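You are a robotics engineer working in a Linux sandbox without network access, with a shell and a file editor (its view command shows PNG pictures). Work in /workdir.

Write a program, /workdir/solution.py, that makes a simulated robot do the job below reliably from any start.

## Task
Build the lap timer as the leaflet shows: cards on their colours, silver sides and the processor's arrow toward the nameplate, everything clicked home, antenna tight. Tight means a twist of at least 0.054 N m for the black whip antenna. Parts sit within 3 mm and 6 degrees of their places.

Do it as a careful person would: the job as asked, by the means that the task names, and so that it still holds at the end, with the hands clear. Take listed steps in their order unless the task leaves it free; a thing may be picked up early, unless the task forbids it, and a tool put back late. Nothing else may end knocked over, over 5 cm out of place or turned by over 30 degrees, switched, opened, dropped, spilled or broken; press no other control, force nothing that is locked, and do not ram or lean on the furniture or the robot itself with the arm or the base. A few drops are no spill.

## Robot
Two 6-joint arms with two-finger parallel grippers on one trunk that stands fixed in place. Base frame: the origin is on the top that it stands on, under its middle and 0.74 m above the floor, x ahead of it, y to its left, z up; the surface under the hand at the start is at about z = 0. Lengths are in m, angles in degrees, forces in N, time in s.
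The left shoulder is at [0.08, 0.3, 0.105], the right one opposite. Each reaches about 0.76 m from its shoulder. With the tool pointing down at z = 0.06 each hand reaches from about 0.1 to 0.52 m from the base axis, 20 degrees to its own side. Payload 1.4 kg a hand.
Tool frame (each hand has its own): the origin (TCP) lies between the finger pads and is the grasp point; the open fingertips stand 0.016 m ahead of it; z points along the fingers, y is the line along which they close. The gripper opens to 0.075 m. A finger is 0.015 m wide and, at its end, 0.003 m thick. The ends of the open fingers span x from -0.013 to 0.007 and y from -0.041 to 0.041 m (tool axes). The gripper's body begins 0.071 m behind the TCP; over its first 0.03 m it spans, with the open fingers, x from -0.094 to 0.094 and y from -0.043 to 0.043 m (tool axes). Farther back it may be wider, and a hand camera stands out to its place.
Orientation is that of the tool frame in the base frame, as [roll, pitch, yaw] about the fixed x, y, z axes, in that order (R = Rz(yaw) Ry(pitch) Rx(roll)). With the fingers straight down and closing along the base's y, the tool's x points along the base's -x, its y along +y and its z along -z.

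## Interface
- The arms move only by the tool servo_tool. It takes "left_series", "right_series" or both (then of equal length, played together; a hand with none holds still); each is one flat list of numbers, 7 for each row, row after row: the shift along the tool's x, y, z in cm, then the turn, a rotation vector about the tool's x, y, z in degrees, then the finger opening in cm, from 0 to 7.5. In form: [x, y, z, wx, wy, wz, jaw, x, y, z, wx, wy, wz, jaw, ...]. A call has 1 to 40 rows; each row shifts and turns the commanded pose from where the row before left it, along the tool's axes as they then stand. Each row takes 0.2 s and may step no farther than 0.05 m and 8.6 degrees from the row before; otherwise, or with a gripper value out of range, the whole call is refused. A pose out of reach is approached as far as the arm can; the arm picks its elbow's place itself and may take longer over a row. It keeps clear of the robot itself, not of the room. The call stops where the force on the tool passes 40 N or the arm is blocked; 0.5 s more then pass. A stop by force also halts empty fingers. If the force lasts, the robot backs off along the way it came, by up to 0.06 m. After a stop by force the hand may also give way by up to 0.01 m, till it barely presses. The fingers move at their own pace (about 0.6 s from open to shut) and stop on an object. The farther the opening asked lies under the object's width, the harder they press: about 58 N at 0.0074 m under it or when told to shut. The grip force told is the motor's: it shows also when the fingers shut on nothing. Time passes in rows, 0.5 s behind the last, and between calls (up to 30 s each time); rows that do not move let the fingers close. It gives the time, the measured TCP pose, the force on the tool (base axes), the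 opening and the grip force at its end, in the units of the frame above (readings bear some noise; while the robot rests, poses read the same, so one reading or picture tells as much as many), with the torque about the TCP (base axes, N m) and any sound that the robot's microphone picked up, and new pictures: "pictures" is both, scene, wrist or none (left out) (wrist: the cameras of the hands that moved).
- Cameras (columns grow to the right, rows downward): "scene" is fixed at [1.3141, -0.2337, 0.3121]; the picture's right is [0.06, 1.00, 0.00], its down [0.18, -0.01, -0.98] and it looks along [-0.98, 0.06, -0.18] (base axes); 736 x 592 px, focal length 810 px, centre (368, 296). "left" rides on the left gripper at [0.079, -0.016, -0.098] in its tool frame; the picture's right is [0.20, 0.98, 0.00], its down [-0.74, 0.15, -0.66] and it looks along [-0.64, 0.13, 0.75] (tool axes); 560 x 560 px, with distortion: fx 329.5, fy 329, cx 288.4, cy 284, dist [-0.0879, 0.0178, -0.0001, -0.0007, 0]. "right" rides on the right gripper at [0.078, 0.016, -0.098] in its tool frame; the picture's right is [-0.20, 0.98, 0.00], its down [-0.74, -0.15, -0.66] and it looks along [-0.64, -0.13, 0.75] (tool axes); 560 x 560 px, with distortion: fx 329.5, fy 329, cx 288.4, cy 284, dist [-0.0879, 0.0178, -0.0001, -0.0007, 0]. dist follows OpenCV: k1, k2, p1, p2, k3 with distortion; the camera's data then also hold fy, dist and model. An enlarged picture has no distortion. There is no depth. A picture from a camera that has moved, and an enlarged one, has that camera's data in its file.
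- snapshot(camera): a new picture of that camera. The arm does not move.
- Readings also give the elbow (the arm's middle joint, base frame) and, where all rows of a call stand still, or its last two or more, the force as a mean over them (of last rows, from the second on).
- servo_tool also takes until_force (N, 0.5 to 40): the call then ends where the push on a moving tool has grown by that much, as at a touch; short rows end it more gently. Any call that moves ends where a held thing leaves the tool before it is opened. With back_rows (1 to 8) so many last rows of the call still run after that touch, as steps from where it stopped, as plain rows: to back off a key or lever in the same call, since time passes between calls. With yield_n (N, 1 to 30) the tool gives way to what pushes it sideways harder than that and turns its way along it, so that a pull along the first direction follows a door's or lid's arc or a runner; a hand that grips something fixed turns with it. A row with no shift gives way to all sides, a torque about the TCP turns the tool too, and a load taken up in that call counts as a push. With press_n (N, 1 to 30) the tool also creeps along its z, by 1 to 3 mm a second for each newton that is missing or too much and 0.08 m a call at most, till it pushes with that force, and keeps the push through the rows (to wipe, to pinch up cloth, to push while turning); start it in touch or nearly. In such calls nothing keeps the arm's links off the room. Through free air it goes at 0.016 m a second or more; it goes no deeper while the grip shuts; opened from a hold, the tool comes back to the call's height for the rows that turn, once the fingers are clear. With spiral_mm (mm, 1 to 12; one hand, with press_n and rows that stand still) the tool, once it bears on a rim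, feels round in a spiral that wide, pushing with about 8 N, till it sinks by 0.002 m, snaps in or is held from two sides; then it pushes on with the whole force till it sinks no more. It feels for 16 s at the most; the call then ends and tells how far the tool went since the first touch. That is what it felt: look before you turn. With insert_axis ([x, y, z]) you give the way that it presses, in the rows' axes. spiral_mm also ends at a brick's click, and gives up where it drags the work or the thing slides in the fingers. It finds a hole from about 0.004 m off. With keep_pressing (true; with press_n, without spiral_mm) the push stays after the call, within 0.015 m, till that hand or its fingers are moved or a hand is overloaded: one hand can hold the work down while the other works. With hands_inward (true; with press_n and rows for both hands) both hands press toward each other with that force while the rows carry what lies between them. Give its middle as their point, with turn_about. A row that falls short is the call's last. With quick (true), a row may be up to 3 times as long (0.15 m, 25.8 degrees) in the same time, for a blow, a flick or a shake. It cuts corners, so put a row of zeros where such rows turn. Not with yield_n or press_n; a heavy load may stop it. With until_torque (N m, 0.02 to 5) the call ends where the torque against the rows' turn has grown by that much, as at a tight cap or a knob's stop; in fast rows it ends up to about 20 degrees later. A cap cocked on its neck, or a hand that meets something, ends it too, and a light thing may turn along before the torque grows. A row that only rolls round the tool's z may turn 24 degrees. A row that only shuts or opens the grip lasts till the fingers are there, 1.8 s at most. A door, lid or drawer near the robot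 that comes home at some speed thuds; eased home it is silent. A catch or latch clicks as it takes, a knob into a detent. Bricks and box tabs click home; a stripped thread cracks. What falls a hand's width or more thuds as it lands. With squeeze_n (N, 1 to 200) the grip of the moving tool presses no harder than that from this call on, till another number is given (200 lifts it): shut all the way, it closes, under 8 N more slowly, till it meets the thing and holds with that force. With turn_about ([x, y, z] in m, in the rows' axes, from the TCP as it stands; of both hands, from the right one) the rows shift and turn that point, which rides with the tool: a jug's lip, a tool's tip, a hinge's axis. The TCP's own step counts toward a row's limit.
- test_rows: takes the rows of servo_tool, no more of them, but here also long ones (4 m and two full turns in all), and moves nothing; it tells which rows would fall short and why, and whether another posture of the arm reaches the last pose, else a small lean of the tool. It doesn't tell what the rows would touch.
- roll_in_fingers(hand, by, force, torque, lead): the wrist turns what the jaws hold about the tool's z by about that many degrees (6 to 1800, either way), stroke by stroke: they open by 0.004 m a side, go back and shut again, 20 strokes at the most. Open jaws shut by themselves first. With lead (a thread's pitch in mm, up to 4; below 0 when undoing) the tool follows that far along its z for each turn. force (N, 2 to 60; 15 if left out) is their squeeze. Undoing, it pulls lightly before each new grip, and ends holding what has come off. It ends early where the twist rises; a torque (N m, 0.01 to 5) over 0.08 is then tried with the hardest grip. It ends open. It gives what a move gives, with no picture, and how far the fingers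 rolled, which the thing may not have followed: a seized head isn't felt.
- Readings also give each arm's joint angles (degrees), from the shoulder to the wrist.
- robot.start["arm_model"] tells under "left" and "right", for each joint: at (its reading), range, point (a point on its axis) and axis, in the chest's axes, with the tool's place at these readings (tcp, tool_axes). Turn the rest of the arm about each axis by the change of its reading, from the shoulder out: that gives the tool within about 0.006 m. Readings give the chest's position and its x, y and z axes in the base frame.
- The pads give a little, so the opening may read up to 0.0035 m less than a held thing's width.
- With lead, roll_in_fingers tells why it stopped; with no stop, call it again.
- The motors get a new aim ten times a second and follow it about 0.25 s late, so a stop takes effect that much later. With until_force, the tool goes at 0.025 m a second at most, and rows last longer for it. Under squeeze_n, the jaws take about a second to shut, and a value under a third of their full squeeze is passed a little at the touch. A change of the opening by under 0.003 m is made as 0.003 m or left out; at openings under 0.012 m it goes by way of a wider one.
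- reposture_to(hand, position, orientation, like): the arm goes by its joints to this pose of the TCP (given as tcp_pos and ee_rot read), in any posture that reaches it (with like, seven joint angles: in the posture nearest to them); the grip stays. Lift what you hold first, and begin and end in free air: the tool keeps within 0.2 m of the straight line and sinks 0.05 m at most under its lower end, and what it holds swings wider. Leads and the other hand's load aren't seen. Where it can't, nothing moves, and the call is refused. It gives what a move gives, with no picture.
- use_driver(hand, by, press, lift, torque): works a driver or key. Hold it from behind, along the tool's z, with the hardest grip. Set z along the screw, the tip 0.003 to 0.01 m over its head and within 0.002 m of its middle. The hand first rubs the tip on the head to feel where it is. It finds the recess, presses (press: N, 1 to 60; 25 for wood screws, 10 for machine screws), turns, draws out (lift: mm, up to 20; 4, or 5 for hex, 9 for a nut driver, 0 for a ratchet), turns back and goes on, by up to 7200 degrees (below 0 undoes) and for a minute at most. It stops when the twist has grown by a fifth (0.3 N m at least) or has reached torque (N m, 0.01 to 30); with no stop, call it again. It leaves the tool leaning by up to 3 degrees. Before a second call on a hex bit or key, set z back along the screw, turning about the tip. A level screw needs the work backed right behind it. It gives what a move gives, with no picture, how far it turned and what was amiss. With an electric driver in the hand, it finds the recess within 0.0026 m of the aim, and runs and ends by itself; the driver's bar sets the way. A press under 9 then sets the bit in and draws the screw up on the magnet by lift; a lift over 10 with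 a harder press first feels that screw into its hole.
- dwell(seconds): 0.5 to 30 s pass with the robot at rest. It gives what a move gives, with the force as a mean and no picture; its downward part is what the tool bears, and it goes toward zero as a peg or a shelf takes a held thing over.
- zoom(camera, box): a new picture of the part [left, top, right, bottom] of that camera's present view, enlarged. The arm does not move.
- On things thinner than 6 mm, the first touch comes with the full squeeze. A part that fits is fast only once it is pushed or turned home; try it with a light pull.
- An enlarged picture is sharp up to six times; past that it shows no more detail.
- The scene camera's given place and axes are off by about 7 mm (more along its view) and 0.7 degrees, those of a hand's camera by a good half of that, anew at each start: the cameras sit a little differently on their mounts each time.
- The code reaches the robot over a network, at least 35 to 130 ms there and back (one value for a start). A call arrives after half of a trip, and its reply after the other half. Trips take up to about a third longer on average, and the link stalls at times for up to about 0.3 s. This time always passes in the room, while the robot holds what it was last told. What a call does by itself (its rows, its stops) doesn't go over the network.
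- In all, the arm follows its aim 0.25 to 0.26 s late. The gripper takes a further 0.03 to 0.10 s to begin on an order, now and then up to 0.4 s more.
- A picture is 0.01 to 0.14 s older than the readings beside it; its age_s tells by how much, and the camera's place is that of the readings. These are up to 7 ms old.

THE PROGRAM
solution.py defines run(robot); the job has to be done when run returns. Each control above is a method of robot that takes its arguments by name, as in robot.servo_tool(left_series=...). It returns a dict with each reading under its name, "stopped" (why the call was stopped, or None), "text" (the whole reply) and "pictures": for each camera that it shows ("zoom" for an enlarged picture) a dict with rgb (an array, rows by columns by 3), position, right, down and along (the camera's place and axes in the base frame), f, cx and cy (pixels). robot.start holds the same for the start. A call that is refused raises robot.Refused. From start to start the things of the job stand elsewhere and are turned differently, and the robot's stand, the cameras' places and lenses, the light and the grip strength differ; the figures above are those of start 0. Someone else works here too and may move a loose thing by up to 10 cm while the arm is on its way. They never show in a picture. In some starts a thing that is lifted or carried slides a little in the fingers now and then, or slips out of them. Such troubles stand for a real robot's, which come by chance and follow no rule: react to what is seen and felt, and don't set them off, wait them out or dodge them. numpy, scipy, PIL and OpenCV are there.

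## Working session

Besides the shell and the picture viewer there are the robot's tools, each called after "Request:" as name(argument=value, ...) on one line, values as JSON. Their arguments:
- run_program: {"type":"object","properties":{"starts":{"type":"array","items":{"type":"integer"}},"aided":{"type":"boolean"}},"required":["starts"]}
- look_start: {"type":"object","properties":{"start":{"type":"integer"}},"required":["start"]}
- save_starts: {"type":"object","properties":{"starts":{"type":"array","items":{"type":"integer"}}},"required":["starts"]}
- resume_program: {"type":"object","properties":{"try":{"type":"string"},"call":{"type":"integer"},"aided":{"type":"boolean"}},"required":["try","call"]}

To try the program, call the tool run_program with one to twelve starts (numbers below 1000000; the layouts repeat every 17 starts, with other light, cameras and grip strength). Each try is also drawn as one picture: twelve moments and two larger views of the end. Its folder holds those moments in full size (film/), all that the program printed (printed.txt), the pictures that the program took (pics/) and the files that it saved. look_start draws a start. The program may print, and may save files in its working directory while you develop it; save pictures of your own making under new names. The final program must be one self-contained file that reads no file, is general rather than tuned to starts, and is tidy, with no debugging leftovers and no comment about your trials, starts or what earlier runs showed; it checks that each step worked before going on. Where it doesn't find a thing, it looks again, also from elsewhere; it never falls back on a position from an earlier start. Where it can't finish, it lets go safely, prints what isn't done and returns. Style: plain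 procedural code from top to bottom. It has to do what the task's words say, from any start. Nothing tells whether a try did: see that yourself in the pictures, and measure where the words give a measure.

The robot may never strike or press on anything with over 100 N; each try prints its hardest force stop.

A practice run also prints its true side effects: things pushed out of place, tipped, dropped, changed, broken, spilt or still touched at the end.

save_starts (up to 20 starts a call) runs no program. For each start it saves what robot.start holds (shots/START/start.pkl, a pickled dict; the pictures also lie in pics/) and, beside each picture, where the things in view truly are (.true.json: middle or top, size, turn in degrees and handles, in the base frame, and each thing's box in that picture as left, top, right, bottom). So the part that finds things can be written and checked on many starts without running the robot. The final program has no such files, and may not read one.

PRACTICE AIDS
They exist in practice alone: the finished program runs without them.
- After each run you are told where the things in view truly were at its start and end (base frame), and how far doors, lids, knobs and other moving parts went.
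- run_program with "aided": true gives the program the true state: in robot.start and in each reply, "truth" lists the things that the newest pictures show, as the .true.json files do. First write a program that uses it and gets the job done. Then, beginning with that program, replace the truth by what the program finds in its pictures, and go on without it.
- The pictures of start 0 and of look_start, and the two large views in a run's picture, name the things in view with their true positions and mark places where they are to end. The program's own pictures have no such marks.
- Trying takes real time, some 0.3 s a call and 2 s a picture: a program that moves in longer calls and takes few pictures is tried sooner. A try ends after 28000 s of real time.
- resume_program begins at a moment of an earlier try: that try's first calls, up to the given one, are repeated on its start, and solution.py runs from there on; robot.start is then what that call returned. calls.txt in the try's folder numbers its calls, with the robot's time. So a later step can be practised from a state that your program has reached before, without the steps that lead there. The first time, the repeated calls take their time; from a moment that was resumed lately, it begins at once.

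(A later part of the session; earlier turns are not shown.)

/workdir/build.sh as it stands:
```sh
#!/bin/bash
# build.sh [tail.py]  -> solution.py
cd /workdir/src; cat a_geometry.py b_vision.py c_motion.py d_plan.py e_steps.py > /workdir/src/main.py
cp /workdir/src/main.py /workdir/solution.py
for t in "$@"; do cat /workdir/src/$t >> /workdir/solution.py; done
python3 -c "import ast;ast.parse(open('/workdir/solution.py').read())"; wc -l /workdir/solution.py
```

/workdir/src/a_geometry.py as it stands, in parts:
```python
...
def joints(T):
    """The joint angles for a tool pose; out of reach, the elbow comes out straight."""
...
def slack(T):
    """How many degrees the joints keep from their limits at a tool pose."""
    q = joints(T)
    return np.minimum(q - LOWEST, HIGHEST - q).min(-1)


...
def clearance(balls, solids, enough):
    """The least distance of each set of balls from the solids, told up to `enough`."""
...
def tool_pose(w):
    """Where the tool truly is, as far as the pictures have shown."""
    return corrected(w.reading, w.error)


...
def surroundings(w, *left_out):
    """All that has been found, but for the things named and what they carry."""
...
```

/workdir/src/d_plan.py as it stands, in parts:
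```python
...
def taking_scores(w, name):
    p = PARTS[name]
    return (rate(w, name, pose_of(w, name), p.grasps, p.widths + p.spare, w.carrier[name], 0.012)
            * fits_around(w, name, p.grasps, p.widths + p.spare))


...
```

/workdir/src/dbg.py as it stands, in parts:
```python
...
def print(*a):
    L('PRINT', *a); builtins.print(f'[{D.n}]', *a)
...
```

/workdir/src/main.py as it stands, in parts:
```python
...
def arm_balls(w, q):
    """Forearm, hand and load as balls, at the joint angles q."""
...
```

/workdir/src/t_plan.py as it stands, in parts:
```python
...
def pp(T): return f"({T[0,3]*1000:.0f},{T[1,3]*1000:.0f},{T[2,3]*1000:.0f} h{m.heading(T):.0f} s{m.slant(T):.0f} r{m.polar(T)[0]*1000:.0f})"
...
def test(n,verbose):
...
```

```bash
cd /workdir; cat src/e_steps.py; cat src/dbg.py
```

```text
# ---------------------------------------------------------------------------------------- steps

def around(T, radius):
    """The corners of a level square about a pose."""
    return T[:3, 3] + radius * np.array(list(product((-1, 1), (-1, 1), (0,))))


def close_in(w, name, grasp, width, focus=None):
    """Centres the open fingers on a thing by sight, and shuts them."""
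    for attempt in range(5):
        line(w, pose_of(w, name) @ grasp, 0.008)
        if not look(w, name, focus=focus):
            inspect(w, name)
        miss = np.abs(twist(inv(pose_of(w, name) @ grasp) @ tool_pose(w)))
        if miss[Y] < 0.8 * MM and miss[:3].max() < 1.5 * MM and miss[3:].max() < 2:
            break
    else:
        if miss[:3].max() > 2.5 * MM:
            raise RuntimeError(f'cannot centre the fingers on the {name}')
    set_jaw(w, 0)
    if not width - 0.004 < w.reply['right_finger_gap'] < width + 0.003:
        raise RuntimeError(f'the fingers have not closed on the {name} as they should')
    w.width = width


def grip(w, name, grasp, width, spare):
    w.jaw = min(width + spare, 0.075)
    travel(w, within_reach(pose_of(w, name) @ grasp @ shift(z=-0.045)))
    inspect(w, name)
    if not rate(w, name, pose_of(w, name), grasp[None], w.jaw, w.carrier[name])[0] > 0:
        raise RuntimeError(f'the {name} needs another grasp')
    line(w, within_reach(pose_of(w, name) @ grasp @ shift(z=-0.022)))
    focus = around(grasp @ shift(z=0.012), 0.04) if name == 'base' else None
    if not look(w, name, focus=focus):
        inspect(w, name)
    close_in(w, name, grasp, width, focus)


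def measure_load(w):
    """Measures how the carried part sits in the fingers."""
    if not any(look(w, carried(w), doubt) for doubt in (1.5 * MM, 5 * MM, 12 * MM)):
        raise RuntimeError(f'cannot see how the {carried(w)} sits in the fingers')


def lift(w, name):
    T = pose_of(w, name)
    assign(w, name, 'hand', T)
    line(w, within_reach(shift(z=0.016) @ tool_pose(w)), 0.004)
    line(w, within_reach(shift(z=0.04 if name == 'cover' and T[2, 3] > 0.01 else 0.015) @ tool_pose(w)), 0.008)
    measure_load(w)


def put(w, name, host, seat):
    """Sets the carried part down on the table, or into a socket of the host, without pushing it home."""
    def hand_for(height):
        return shift(z=height) @ pose_of(w, host) @ seat @ inv(w.local[name])

    travel(w, within_reach(hand_for(0.03 if host == 'table' else 0.057)))
    if host == 'table':
        measure_load(w)
        line(w, hand_for(0.01), 0.006)
        lower(w, hand_for(-0.008))
    else:
        inspect(w, host)
        measure_load(w)
        if slack(hand_for(0)) < 2:
            raise RuntimeError(f'the {name} cannot go in with this grasp')
        entry = PARTS[name].entry
        for height in (0.035, *(entry + np.array([10, 5, 4, 3, 2.5, 2.5, 2.5]) * MM)):
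            line(w, within_reach(hand_for(height)), 0.008)
            sight = np.r_[apply(pose_of(w, host), around(seat, 0.09 if name == 'cover' else 0.04)),
                          apply(pose_of(w, name), corners(SHAPES[name]))]
            view = picture(w, sight, 0.005)
            if not measure(w, view, host, 1 * MM):
                inspect(w, host)
            if not measure(w, view, name, 1.5 * MM):
                measure_load(w)
            miss = np.abs(twist(inv(pose_of(w, host) @ seat) @ pose_of(w, name)))
            if miss[:2].max() < 0.5 * MM and miss[Z] < entry + 0.006 and miss[3:].max() < 1.3:
                break
        else:
            if miss[:2].max() > 1.2 * MM:
                raise RuntimeError(f'cannot line the {name} up')
        w.clicked = False
        lower(w, hand_for(entry - 0.004))
    assign(w, name, host, pose_of(w, host) @ seat if host == 'table' else pose_of(w, name))
    if host != 'base' or name == 'antenna' or lean_of(inv(pose_of(w, 'base')) @ tool_pose(w)) > UPRIGHT + 2:
        let_go(w)
        inspect(w, name)


def pull_cover(w):
    """Draws the cover nearer with the shut fingertips on its top, where it is too far off for a grip."""
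    def touch():
        cover = pose_of(w, 'cover')
        outward = shift(*cover[:2, 3], 0.0525) @ spin(Z, polar(cover)[1])
        options = np.array([outward @ shift(-near) @ downward(0, lean) @ spin(Z, roll) @ shift(z=-0.016)
                            for near in np.arange(0.018, 0.06, 0.004) for lean in range(56, 75, 3) for roll in (90, -90)])
        tips = apply(inv(cover) @ options, np.array([(0, 0, 0.016)]))[:, 0]
        balls = hand_balls(shift(z=0.005) @ options, 0)
        free = (np.abs(tips[:, :2]) < (0.068, 0.037)).all(1) & (np.abs(tips[:, :2]) > (0.039, 0.018)).any(1)
        free &= (clearance(balls, surroundings(w), 0.01) > MM) & (headroom(balls) > 0.008)
        best = np.argmax(np.where(free, np.minimum(slack(options), 6), -90))
        if not free[best] or slack(options[best]) < -11:
            raise RuntimeError('the cover is out of reach')
        return options[best]

    def pressing(T):
        q, tip = joints(T), shift(z=0.016)
        lever = (tool_at(q + 0.01 * np.eye(6)) @ tip - tool_at(q) @ tip)[:, 2, 3] / np.radians(0.01)
        return tool_at(q - np.degrees(3.0 * lever / (80, 80, 80, 8, 8, 8)))

    w.jaw = 0
    travel(w, shift(z=0.025) @ touch() @ shift(z=-0.03))
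    inspect(w, 'cover')
    line(w, shift(z=0.014) @ touch())
    inspect(w, 'cover')
    start = touch()
    line(w, shift(z=0.006) @ start, 0.005)
    inward = spin(Z, polar(start)[1]) @ (-0.06, 0, 0, 0)
    path = shift(*np.linspace((0, 0, 0), inward[:3], 7).T) @ start
    send(w, rows_along(w, [tool_pose(w), *map(pressing, path), path[-1], shift(z=0.03) @ path[-1]], 0.006))
    assign(w, 'cover', 'table', shift(*0.7 * inward[:3]) @ pose_of(w, 'cover'))
    if not look(w, 'cover', 0.02):
        inspect(w, 'cover')


def move_part(w, name, to_base):
    """Takes a part one stage farther: into the base or, where that is not possible yet, to a better place."""
    if not carried(w):
        if name == 'cover' and taking_scores(w, name).max() < 0.25 and polar(pose_of(w, name))[0] > 0.58:
            pull_cover(w)
            return
        grasp, width, _, _ = plan_move(w, name, to_base)
        grip(w, name, grasp, width, PARTS[name].spare)
        lift(w, name)
    put(w, name, *plan_move(w, name, to_base)[2:])


def slide_base(w, path):
    """Slides the base along as much of a path as one grip on it allows."""
    merit = slide_merits(w, path)
    last, best = np.unravel_index(np.argmax(merit), merit.shape)
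    if not merit[last, best] > 0:
        raise RuntimeError('no grip on the base lets it be slid')
    grasp = BASE_GRASPS[best]
    grip(w, 'base', grasp, BASE_WIDTHS[best], 0.016)
    if norm((pose_of(w, 'base') - path[0])[:3, 3]) > 0.025:
        raise RuntimeError('the base has been moved')
    hold = inv(pose_of(w, 'base')) @ tool_pose(w)
    start, commanded = tool_pose(w), tool_pose(w)
    try:
        for T in [*path[1:last + 1], path[last]]:
            commanded = commanded @ inv(tool_pose(w)) @ T @ hold
            line(w, T @ hold, 0.008)
    finally:
        assign(w, 'base', 'table', level(tool_pose(w) @ inv(hold)))
    send(w, rows_along(w, [commanded, tool_pose(w)], 0.008))
    let_go(w)
    if not look(w, 'base', 0.015):
        inspect(w, 'base')


def bring_base(w, names):
    """One move toward having the base where the hand can work on it from above: clears its way, or slides it."""
    path = plan_slide(w, names)
    if len(path) == 1:
        return
    w.lane = [s for T in path for s in moved(T, [block((0, 0), (210, 100), (0, 15), 'hidden')])]
    if not slide_merits(w, path).max() > 0:
        w.lane += moved(path[0], [cone((0, 0), (280, 280), (0, 15), 'hidden')])
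    lane = room_map(w.lane, np.zeros(MAP_SIZE))
    in_way = [name for name in riders(w, 'table') if name in PARTS and room(lane, pose_of(w, name), name) < 0.012]
    if in_way:
        move_part(w, min(in_way, key=lambda name: polar(pose_of(w, name))[0]), False)
    else:
        slide_base(w, path)
    w.lane = []


def nearest_seat(w, name):
    return min(PARTS[name].seats, key=lambda seat: norm(twist(inv(seat) @ w.local[name])[3:]))


def off_seat(w, name):
    """How a part on the base differs from sitting home: sideways, in height, and in angle."""
    miss = np.abs(twist(inv(nearest_seat(w, name)) @ w.local[name]))
    return norm(miss[:2]), miss[Z], miss[3:5 if name == 'antenna' else 6].max()


def sits_home(w, name):
    """Tells by sight whether a part sits in its place."""
    w.local[name] = nearest_seat(w, name)
    inspect(w, name)
    sideways, height, angle = off_seat(w, name)
    home = sideways < 2.5 * MM and height < 2 * MM and angle < 5
    if home:
        w.local[name] = nearest_seat(w, name)
    return home


def press_home(w, name):
    """Pushes a part that stands in its socket until it clicks; tells whether it then sits right."""
    p = PARTS[name]
    if not w.width:
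        best = np.argmax(taking_scores(w, name) * np.where(lean_of(p.grasps) <= UPRIGHT, 1, 0.01))
        grip(w, name, p.grasps[best], p.widths[best], p.spare)
    down = (-tool_pose(w)[2, :3]).round(3).tolist()
    for force in (4, 10, 16, 22, 28):
        if not w.clicked:
            stand_still(w, 8, press_n=force, insert_axis=down)
    stand_still(w, 8, press_n=1, insert_axis=down)
    if not w.clicked:
        lift(w, name)
        raise RuntimeError(f'the {name} has not clicked')
    let_go(w)
    return sits_home(w, name)


def screw_home(w):
    """Turns the antenna stroke by stroke until it twice refuses to go on; tells whether it then sits right."""
    w.jaw = 0.04
    travel(w, within_reach(shift(z=0.05) @ screwing_poses(pose_of(w, 'base'))[0]))
    inspect(w, 'antenna')
    w.local['antenna'] = shift(z=1.5 * MM) @ nearest_seat(w, 'antenna')
    sight = np.r_[around(w.local['antenna'], 0.045), apply(w.local['antenna'], corners(SHAPES['antenna']))]
    stalls = 0
    for stroke in range(14):
        base = pose_of(w, 'base')
        close_in(w, 'base', inv(base) @ screwing_poses(base)[0], PARTS['antenna'].widths[0], sight)
        poses = screwing_poses(pose_of(w, 'base'))
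        send(w, rows_along(w, tool_pose(w) @ inv(poses[0]) @ poses, 0.03), until_torque=0.15)
        stalls = stalls + 1 if w.reply['stopped'] else 0
        w.width = 0
        set_jaw(w, 0.04)
        if stalls == 2:
            break
        rolled = (heading(poses[0]) - heading(tool_pose(w)) + 20) % 360 - 20
        send(w, rows_along(w, [tool_pose(w), *poses[:max(1, int(rolled / 8))][::-1]], 0.03))
    home = sits_home(w, 'antenna')
    line(w, within_reach(shift(z=0.06) @ tool_pose(w)))
    return home and stalls == 2


def back_off(w):
    """Gets the hand free after a step has gone wrong."""
    try:
        if carried(w):
            line(w, within_reach(shift(z=0.02) @ tool_pose(w)), 0.006)
        else:
            let_go(w)
    except (RuntimeError, w.robot.Refused) as trouble:
        print('while backing off:', trouble)


def install(w, names):
    """Gets the first of the parts named home, one move at a time, as things then stand; tells whether it is."""
    name, troubles = names[0], 0
    for _ in range(30):
        try:
            if w.lost:
                search(w)
            elif carried(w):
                move_part(w, carried(w), carried(w) == name and not w.lane)
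            elif not w.width and ease_of_work(w, offers(w, names), pose_of(w, 'base')) < w.ease * (0.4 if riders(w, 'base') else 0.75):
                bring_base(w, names)
            elif w.carrier[name] != 'base' or off_seat(w, name)[0] > 3 * MM or off_seat(w, name)[2] > 15:
                move_part(w, name, True)
            elif screw_home(w) if name == 'antenna' else press_home(w, name):
                return True
        except (RuntimeError, w.robot.Refused) as trouble:
            print(f'{name}: {trouble}')
            back_off(w)
            troubles += 1
            if troubles == 10:
                break
    return False


def withdraw(w):
    """Sets down whatever is still in the fingers and takes the hand away from the work."""
    for _ in range(3):
        try:
            if carried(w):
                move_part(w, carried(w), False)
            travel(w, LOOKOUTS[0])
            return
        except (RuntimeError, w.robot.Refused) as trouble:
            print('while withdrawing:', trouble)
            back_off(w)


def run(robot):
    lens = robot.start['pictures']['right']
    w = SimpleNamespace(
        robot=robot, reply=robot.start, random=np.random.default_rng(0), lens=lens, white=table_colour(lens['rgb']),
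        reading=read_pose(robot.start), first_reading=read_pose(robot.start), clicked=False,
        mount=inv(read_pose(robot.start)) @ camera_pose(lens),  # the camera's pose on the tool
        error=np.eye(4), drift=2.0,  # the error of the arm's readings, and how unsure that is
        jaw=0.075, width=0,  # the opening asked of the fingers, and the width of what they hold
        carrier={name: stand for name, (stand, _, _) in STANDS.items()},  # what each thing rests on
        local={name: shift(x * MM, 0, z * MM) for name, (_, x, z) in STANDS.items()},  # and its pose on that
        lost=set(SHAPES) - set(STANDS), blocked=np.zeros(MAP_SIZE), lane=[], ease=0.55)
    remaining = list(PARTS)
    try:
        set_jaw(w, 0.075)
        calibrate(w)
        survey(w)
        while remaining and install(w, remaining):
            print(f'The {remaining.pop(0)} is home.')
    except (LookupError, RuntimeError, robot.Refused) as trouble:
        print(trouble)
    withdraw(w)
    print('Not done: ' + ', '.join(remaining) if remaining else 'The lap timer is built.')


# ======================================================================== debugging tail
import pickle, time, os, sys, traceback, builtins
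np.set_printoptions(precision=1, suppress=True, linewidth=220)
D = SimpleNamespace(n=0, depth=0, log=open('log.txt', 'w', buffering=1), view=None, fits=[], w=None, truth={}, names=None, k=0, sub=0)
os.makedirs('st', exist_ok=True)
TN = {'base': 'timer base', 'card stand': 'receiver stand', 'parts stand': 'small parts stand', 'leaflet': 'leaflet',
      'processor': 'purple processor board', 'cover': 'clear cover', 'log stick': 'orange log stick', 'antenna': 'black whip antenna',
      **{c + ' card': c + ' receiver card' for c in SLOTS}}
def L(*a):
    builtins.print('  ' * D.depth + ' '.join(map(str, a)), file=D.log)
def print(*a):
    L('PRINT', *a); builtins.print(f'[{D.n}]', *a)
def tw(T):
    return twist(T) * (1000, 1000, 1000, 1, 1, 1)
def pp(T):
    return f"({T[0,3]*1000:.0f},{T[1,3]*1000:.0f},{T[2,3]*1000:.0f} h{heading(T):.0f} s{slant(T):.0f})"
class Proxy:
    def __init__(s, r):
        s.r, s.start, s.Refused = r, r.start, r.Refused
    def __getattr__(s, name):
        def call(**k):
            D.n += 1; D.sub = 0
            try:
                r = getattr(s.r, name)(**k)
            except s.Refused as e:
                L(f'#{D.n} {name} REFUSED {e}'); raise
            if 'truth' in r:
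                t = r['truth']
                D.truth.update(t if isinstance(t, dict) else {x['name']: x for x in t})
            if name == 'servo_tool':
                rows = np.array(k['right_series']).reshape(-1, 7)
                o = {a: b for a, b in k.items() if a != 'right_series'}
                L(f"#{D.n} t{r['time_s']:.0f} {len(rows)}r {rows[:,:6].sum(0)*(10,10,10,1,1,1)} j{rows[-1,6]*10:.0f} {o or ''} -> {pp(read_pose(r))} g{r['right_finger_gap']*1000:.1f} F{np.array(r['right_contact_force'])} Mz{r['right_wrist_torque'][2]:.2f} sl{slack(read_pose(r)):.0f}",
                  r.get('heard') or '', r['stopped'] or '')
            return r
        return call
def traced(name, show=lambda *a, **k: '', top=False):
    f = globals()[name]
    def g(w, *a, **k):
        D.w = w
        if top and D.depth == 0 and D.names:
            pickle.dump((snapshot(w), D.names, D.truth), open(f's{D.n}.pkl', 'wb'))
        L(f'>{name}', show(w, *a, **k), f'@{D.n}' if top else ''); D.depth += 1; t0 = time.process_time()
        try:
            return f(w, *a, **k)
        except Exception as e:
            if not isinstance(e, (RuntimeError, LookupError)) or isinstance(e, (KeyError, IndexError)):
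                L(traceback.format_exc())
            raise
        finally:
            D.depth -= 1
            if name.startswith('plan') and time.process_time() - t0 > 2: L(f'  cpu {time.process_time() - t0:.1f}')
    globals()[name] = g
_fit = fit
def fit(view, T, solids, others, expected, leeway):
    r = _fit(view, T, solids, others, expected, leeway)
    D.fits.append((view, T, solids, others, expected, leeway, *r))
    return r
def overlay(tag):
    if not D.fits: return
    view, T, solids, others, expected, lee, seen, q = max(D.fits, key=lambda f: f[-1])
    im = np.clip(view.rgb, 0, 255).astype(np.uint8)[..., ::-1].copy()
    for P, col in ((expected, (255, 128, 0)), (seen, (0, 0, 255))):
        e = outline(view, P, solids, others, 7)
        if P is seen and len(e.points):
            off, sh = edge_offsets(view, e, 3); ok = sh & (np.abs(off) < 1.5)
        for i, p in enumerate(e.pixels):
            cv2.circle(im, tuple((p * 16).astype(int)), 14, (0, 255, 0) if P is seen and ok[i] else col, -1, cv2.LINE_AA, 4)
    cv2.putText(im, f'{D.n} {tag} {q:.2f}', (4, 18), 0, 0.6, (255, 0, 255), 2)
    D.sub += 1
    cv2.imwrite(f"v{D.n:04d}_{tag.replace(' ', '')}{D.sub if D.sub > 1 else ''}.jpg", im, [1, 85])
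def raw(view):
    return dict(rgb=np.clip(view.rgb, 0, 255).astype(np.uint8), f=view.f, centre=view.centre, reading=view.reading, camera=view.camera)
def vs_truth(w, name):
    t = D.truth.get(TN[name])
    if not t: return ''
    T = pose_of(w, name); ref = 'base' if name != 'base' and 'base' in w.carrier and w.carrier[name] in ('base', 'hand') else None
    pts = corners(SHAPES[name]); c = apply(T, (pts.min(0) + pts.max(0))[None] / 2)[0]
    if ref and TN[ref] in D.truth:
        b = D.truth[TN[ref]]; B = shift(*b['centre'][:2]) @ spin(Z, b['yaw'])
        tc = apply(inv(B), np.array([t['centre']]))[0]; c = apply(inv(pose_of(w, ref)), c[None])[0]
        return f"| inbase est {c*1000} true {tc*1000} yaw {heading(inv(pose_of(w, ref)) @ T):.1f}/{(t['yaw']-b['yaw']+180)%360-180:.1f} tilt {slant(T):.1f}/{t['tilt']}"
    return f"| err {(c - t['centre'])*1000} yaw {(heading(T)-t['yaw']+180)%360-180:.1f} tilt {slant(T):.1f}/{t['tilt']}"
_measure = measure
def snapshot(w):
    state = {x: y for x, y in vars(w).items() if x != 'robot'}
    state['reply'] = {x: y for x, y in state['reply'].items() if x not in ('pictures', 'truth', 'text')}
    state['lens'] = {**w.lens, 'rgb': np.zeros((560, 1, 1), np.uint8)}; state['blocked'] = w.blocked.astype(bool)
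    return state
def measure(w, view, name, doubt):
    D.fits = []; before = inv(tool_pose(w)) @ pose_of(w, name); drift = w.drift
    pickle.dump(({**snapshot(w), 'blocked': None, 'lane': []}, name, doubt, D.truth), open(f"st/{D.n}_{name}.pkl", 'wb'))
    ok = _measure(w, view, name, doubt)
    L(f"#{D.n} look {name} d{doubt*1000:.0f} dr{drift:.2f} q", *(f'{f[-1]:.2f}' for f in D.fits), 'OK' if ok else 'FAIL',
      tw(inv(before) @ inv(tool_pose(w)) @ pose_of(w, name)), vs_truth(w, name))
    overlay(name)
    return ok
_find = find
def find(w, name, overview):
    D.fits = []; pickle.dump(({**snapshot(w), 'blocked': None, 'lane': []}, name, None, D.truth), open(f"st/{D.n}_f{name}.pkl", 'wb'))
    ok = _find(w, name, overview)
    if D.fits:
        L(f"#{D.n} find {name} q", *(f'{f[-1]:.2f}' for f in D.fits), f'FOUND {pp(pose_of(w, name))} {vs_truth(w, name)}' if ok else '')
        overlay('f' + name)
    return ok
_calibrate = calibrate
def calibrate(w):
    D.fits = []; m = w.mount; _calibrate(w); overlay('cal'); L('calibrate', D.fits[-1][-1], tw(w.mount @ inv(m)))
_plan_move = plan_move
def plan_move(w, name, to_base):
    r = _plan_move(w, name, to_base)
    L(f'grasp {r[0][:3,3]*1000} lean {lean_of(r[0]):.0f} z{r[0][:3,2]*10} w{r[1]*1000:.0f} -> {r[2]} {pp(r[3])}')
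    return r
_plan_slide = plan_slide
def plan_slide(w, names):
    r = _plan_slide(w, names); L('slide', len(r), pp(r[0]), pp(r[-1])); return r
_survey = survey
def survey(w):
    _survey(w)
    L('error', tw(w.error), 'blocked', w.blocked.sum())
    cv2.imwrite('map.png', np.dstack([w.blocked * 255, (room_map(surroundings(w), np.zeros(MAP_SIZE)) < 0) * 255, 0 * w.blocked]).astype(np.uint8)[::-1, ::-1])
_install = install
def install(w, names):
    D.names = list(names)
    if STOP and STOP(w, names): raise LookupError('debug stop')
    return _install(w, names)
for n_ in ('search', 'move_part', 'bring_base', 'screw_home', 'press_home'):
    traced(n_, lambda w, *a: a if a and isinstance(a[0], str) else '', True)
for n_ in ('survey', 'pull_cover', 'slide_base', 'back_off', 'withdraw', 'let_go', 'plan_slide'):
    traced(n_)
for n_ in ('grip', 'close_in', 'lift', 'put', 'plan_move'):
    traced(n_, lambda w, *a: a[0])
traced('travel', lambda w, T: pp(T))
STOP, RESUME = None, None
_run = run
def run(robot):
    robot = Proxy(robot); t0 = time.process_time()
    if not RESUME:
        _run(robot)
    else:
        state, remaining, D.truth = pickle.load(open(f'/workdir/runs/{RESUME[0]}/s{RESUME[1]}.pkl', 'rb'))
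        w = SimpleNamespace(**state, robot=robot); D.n = RESUME[1]; w.reply = {**w.reply, **robot.start}
        try:
            while remaining and install(w, remaining):
                print(f'The {remaining.pop(0)} is home.')
        except LookupError as e:
            print(e)
        withdraw(w)
    builtins.print(f'calls {D.n} cpu {time.process_time() - t0:.0f}')
```

```bash
cd /workdir; cat src/t_plan.py; cat lg.sh; cat mont.py; ls runs; df -h /workdir | tail -1
```

```text
"""kinematic mock: whole flow with perfect sight. usage: t_plan.py v|q layout..."""
import pickle,sys,time,json,glob,numpy as np,traceback
import main as m
from types import SimpleNamespace as NS
from scipy.spatial.transform import Rotation
np.set_printoptions(precision=1,suppress=True,linewidth=200)
NAMES={'base':'timer base','card stand':'receiver stand','parts stand':'small parts stand','leaflet':'leaflet','processor':'purple processor board','cover':'clear cover'}
def pp(T): return f"({T[0,3]*1000:.0f},{T[1,3]*1000:.0f},{T[2,3]*1000:.0f} h{m.heading(T):.0f} s{m.slant(T):.0f} r{m.polar(T)[0]*1000:.0f})"
O={k:getattr(m,k) for k in dir(m) if callable(getattr(m,k))}
def world(n):
    w,t=pickle.load(open(f'/workdir/pics/w{n}.pkl','rb'))
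    w.error=np.eye(4); w.lost=set(); w.reading=m.read_pose(w.reply); w.clicked=False; w.ease=0.55
    for k,v in NAMES.items():
        old=w.local.get(k); pts=m.corners(m.SHAPES[k]); c=(pts.min(0)+pts.max(0))/2
        T=m.spin(2,t[v]['yaw'])
        if t[v]['tilt']>2 and old is not None and n!=5: T=m.frame((0,0,0),old[:3,:3])
        T=m.shift(*t[v]['centre'][:2]-m.apply(T,c[None])[0,:2],-m.apply(T,pts)[:,2].min())@T
        w.carrier[k]='table'; w.local[k]=T
    return w
def test(n,verbose):
    w=world(n); S=NS(cmd=m.read_pose(w.reply),width=0,strokes=0,calls=0,rows=0,pics=0,worst=(1,''),ctx='',minslack=(99,''))
    class Refused(Exception): pass
    def servo_tool(right_series,**o):
        rows=np.array(right_series).reshape(-1,7); S.calls+=1; S.rows+=len(rows)
        for r in rows:
            assert np.linalg.norm(r[:3])<=5 and np.linalg.norm(r[3:6])<=(24 if abs(r[3])+abs(r[4])+np.linalg.norm(r[:3])<1e-3 else 8.6),r
            S.cmd=S.cmd@m.untwist(r[:6]*(.01,.01,.01,1,1,1))
            sl=m.slack(S.cmd)
            if sl<S.minslack[0]: S.minslack=(round(float(sl),1),S.ctx)
        T=m.tool_at(np.clip(m.joints(S.cmd),m.LOWEST,m.HIGHEST)); S.cmd=T
        S.strokes+='until_torque' in o
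        return {**w.reply,'right_tcp_pos':T[:3,3],'right_ee_rot':Rotation.from_matrix(T[:3,:3]).as_euler('xyz',degrees=True),'right_finger_gap':max(rows[-1,6]/100,S.width if rows[-1,6]==0 else 0),
           'heard':'snap' if o.get('press_n',0)>9 else '','stopped':'torque' if 'until_torque' in o and S.strokes>3 else None}
    w.robot=NS(servo_tool=servo_tool,Refused=Refused)
    def look(w,name,doubt=0,focus=None):
        S.pics+=1
        if name=='antenna' and w.carrier[name]=='base': w.local[name]=m.PARTS[name].seats[0]
        return True
    m.look=look; m.picture=lambda *a:None; m.measure=lambda *a:True
    def close_in(w,name,grasp,width,focus=None): S.width=width; return O['close_in'](w,name,grasp,width,focus)
    def let_go(w): S.width=0; return O['let_go'](w)
    m.close_in=close_in; m.let_go=let_go
    ev=[]
    def E(s):
        ev.append(s)
        if verbose: print('   ',s)
    def put(w,name,host,seat):
        S.ctx='put '+name; g=np.linalg.inv(w.local[name])
        E(f"put {name} lean{m.lean_of(g):.0f} w{w.width*1000:.0f} {host}"+(pp(seat) if host=='table' else '')); return O['put'](w,name,host,seat)
    def grip(w,name,grasp,*a):
        S.ctx='grip '+name
        if verbose: E(f"grip {name} {grasp[:3,3]*1000} lean{m.lean_of(m.pose_of(w,name)@grasp):.0f} at {pp(m.pose_of(w,name))}")
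        return O['grip'](w,name,grasp,*a)
    def slide_base(w,path):
        O['slide_base'](w,path); E(f"slide {len(path)} {pp(path[0])}->{pp(m.pose_of(w,'base'))} goal {pp(path[-1])}")
    def pull_cover(w):
        S.ctx='pull'; O['pull_cover'](w); E('pull '+pp(m.pose_of(w,'cover')))
    m.put=put; m.grip=grip; m.slide_base=slide_base; m.pull_cover=pull_cover; m.print=lambda *a:E('!!'+' '.join(map(str,a)))
    t0=time.time(); rem=list(m.PARTS)
    try:
        while rem and m.install(w,rem): rem.pop(0)
        m.withdraw(w)
    except Exception: traceback.print_exc()
    print(n,'left',rem,'%.0fs'%(time.time()-t0),'calls',S.calls,'rows',S.rows,'pics',S.pics,'slack',S.minslack)
    if not verbose: print('    '+'; '.join(e for e in ev if not (e.startswith('put') and e.endswith('base') and int(e.split('lean')[1].split()[0])<=10)))
if __name__=='__main__':
    for i in map(int,sys.argv[2:]): test(i,sys.argv[1]=='v')
#!/bin/bash
# lg.sh run from to [pattern-to-drop]
awk -v a=$2 -v b=$3 '{ if (match($0,/#[0-9]+/)) n=substr($0,RSTART+1,RLENGTH-1)+0; if (n>=a && n<=b) print }' /workdir/runs/$1/log.txt | grep -v settled | grep -vE "${4:-zzzz}" | sed -E 's/^ +//; s/ +/ /g; s/\[ /[/g; s/-0\.( |\])/0\1/g; s/\.( |\])/\1/g; s/, .insert_axis.: [^}]*//' | cut -c1-190
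import sys
from PIL import Image
out=sys.argv[1]; cols=int(sys.argv[2]); fs=sys.argv[3:]
ims=[Image.open(f).convert('RGB') for f in fs]
w=max(i.width for i in ims); h=max(i.height for i in ims)
rows=(len(ims)+cols-1)//cols
im=Image.new('RGB',(w*cols,h*rows))
for k,i in enumerate(ims): im.paste(i,((k%cols)*w,(k//cols)*h))
if im.width>1400: im=im.resize((1400,int(im.height*1400/im.width)),Image.LANCZOS)
im.save(out)
002_start1
003_start2
004_start2
005_start11
006_start4
007_start0
008_start0
009_start0
010_start6
011_start6
012_start0
013_start0
014_start9
015_start0
016_start0
017_start0
018_start0
019_start0
020_start17
020_start18
020_start19
020_start20
020_start21
020_start22
020_start23
020_start24
020_start25
021_start26
021_start27
021_start28
021_start29
021_start30
021_start32
021_start33
022_start0
023_start0
024_start0
/dev/vda        252G  2.3G   79G   3% /
```

```bash
cd /workdir; ./build.sh dbg.py; cd src; OMP_NUM_THREADS=1 python3 t_plan.py v 7 2>&1 | head -60
```

```text
1523 /workdir/solution.py
    grip cover [ 2.6 -0.  72.7] lean15 at (496,-211,0 h-129 s0 r445)
    put cover lean15 w13 table(206,100,0 h-79 s0 r425)
    grip base [-77.9  19.   37.8] lean52 at (745,-85,0 h45 s0 r718)
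    slide 22 (745,-85,0 h45 s0 r718)->(365,-325,0 h45 s0 r306) goal (365,-325,0 h45 s0 r306)
    grip red card [-0.  0. 40.] lean0 at (271,-148,7 h-14 s0 r260)
    put red card lean0 w8 base
    grip blue card [-0.  0. 40.] lean0 at (368,-172,7 h-14 s0 r333)
    put blue card lean0 w8 base
    grip yellow card [-0.  0. 40.] lean0 at (222,-136,7 h-14 s0 r231)
    put yellow card lean0 w8 base
    grip green card [-0.  0. 40.] lean0 at (319,-160,7 h-14 s0 r295)
    put green card lean0 w8 base
    grip processor [ 0.   6.6 22.7] lean15 at (114,76,0 h76 s0 r380)
    !!processor: there is no free way for the hand
    grip processor [ 0.   6.6 22.7] lean15 at (114,76,0 h76 s0 r380)
    !!processor: there is no free way for the hand
    grip processor [ 0.   6.6 22.7] lean15 at (114,76,0 h76 s0 r380)
    !!processor: there is no free way for the hand
    grip processor [ 0.   6.6 22.7] lean15 at (114,76,0 h76 s0 r380)
    !!processor: there is no free way for the hand
    grip processor [ 0.   6.6 22.7] lean15 at (114,76,0 h76 s0 r380)
    !!processor: there is no free way for the hand
    grip processor [ 0.   6.6 22.7] lean15 at (114,76,0 h76 s0 r380)
    !!processor: there is no free way for the hand
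    grip processor [ 0.   6.6 22.7] lean15 at (114,76,0 h76 s0 r380)
    !!processor: there is no free way for the hand
    grip processor [ 0.   6.6 22.7] lean15 at (114,76,0 h76 s0 r380)
    !!processor: there is no free way for the hand
    grip processor [ 0.   6.6 22.7] lean15 at (114,76,0 h76 s0 r380)
    !!processor: there is no free way for the hand
    grip processor [ 0.   6.6 22.7] lean15 at (114,76,0 h76 s0 r380)
    !!processor: there is no free way for the hand
7 left ['processor', 'cover', 'log stick', 'antenna'] 12s calls 175 rows 818 pics 46 slack (-174.7, 'grip processor')
```

View /workdir/pics/maps.png

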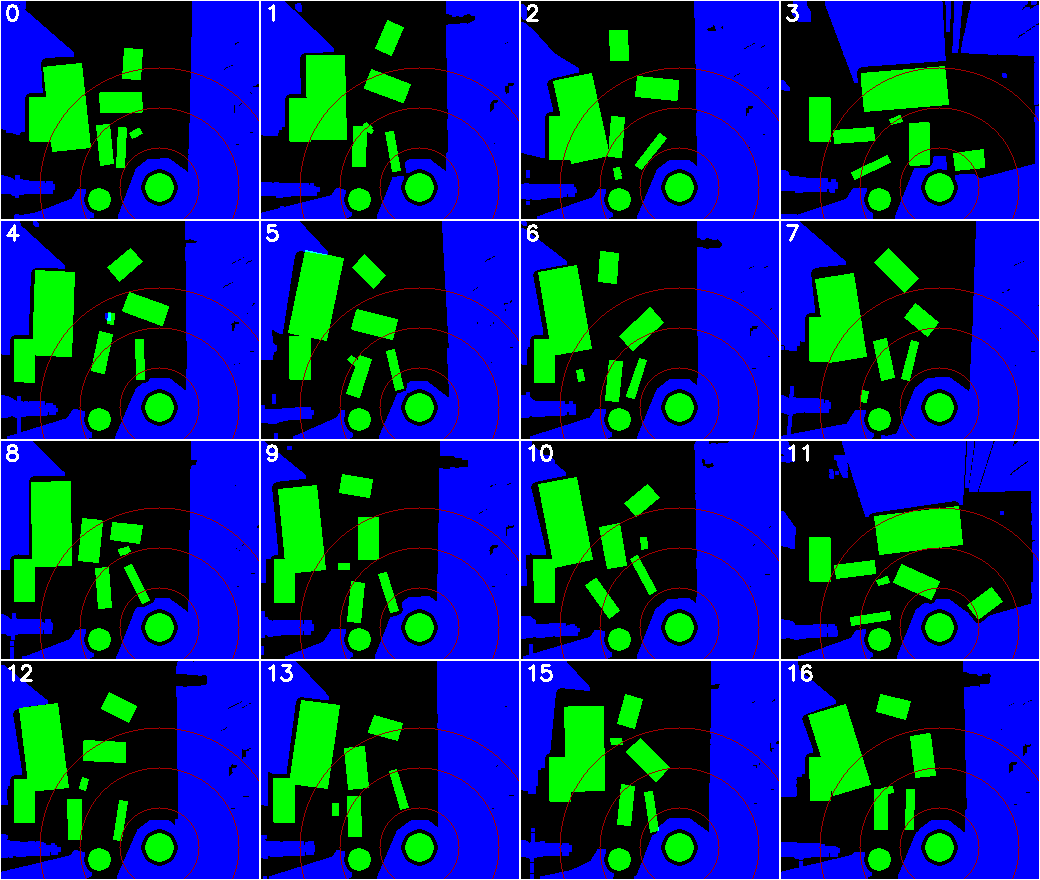

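```bash
cd /workdir/src; cat > /tmp/t7.py <<'E'
import sys; sys.path.insert(0,'/workdir/src')
import t_plan as t, main as m, numpy as np
O=m.travel
def travel(w,T):
    try: return O(w,T)
    except RuntimeError:
        b=m.arm_balls(w,m.joints(T)); 
        print('goal',t.pp(T),m.slack(T),m.joints(T), 'from', m.joints(m.tool_pose(w)))
        for s in m.surroundings(w):
            c=m.clearance(b[None],[s],0.04)[0]
            if c<0.03: print(s.paint,s.points.mean(0)*1000,c*1000)
        print(np.sort(m.taking_scores(w,'processor'))[::-1][:10]*100)
        sys.exit()
m.travel=travel
t.test(7,False)
E
OMP_NUM_THREADS=1 python3 /tmp/t7.py
```

```text
goal (96,80,66 h166 s165 r382) 16.448624428741326 [ 84.6  25.8  85.   71.6 104.8  98.9] from [-10.7   7.4 100.7  72.   90.  -55.7]
hidden [ -0.  -0. 350.] -4.9292072903726964
black [108.2  77.5  15.1] 29.826501742544185
[18.6  0.   0.   0.   0.   0.   0.   0.   0.   0. ]
```

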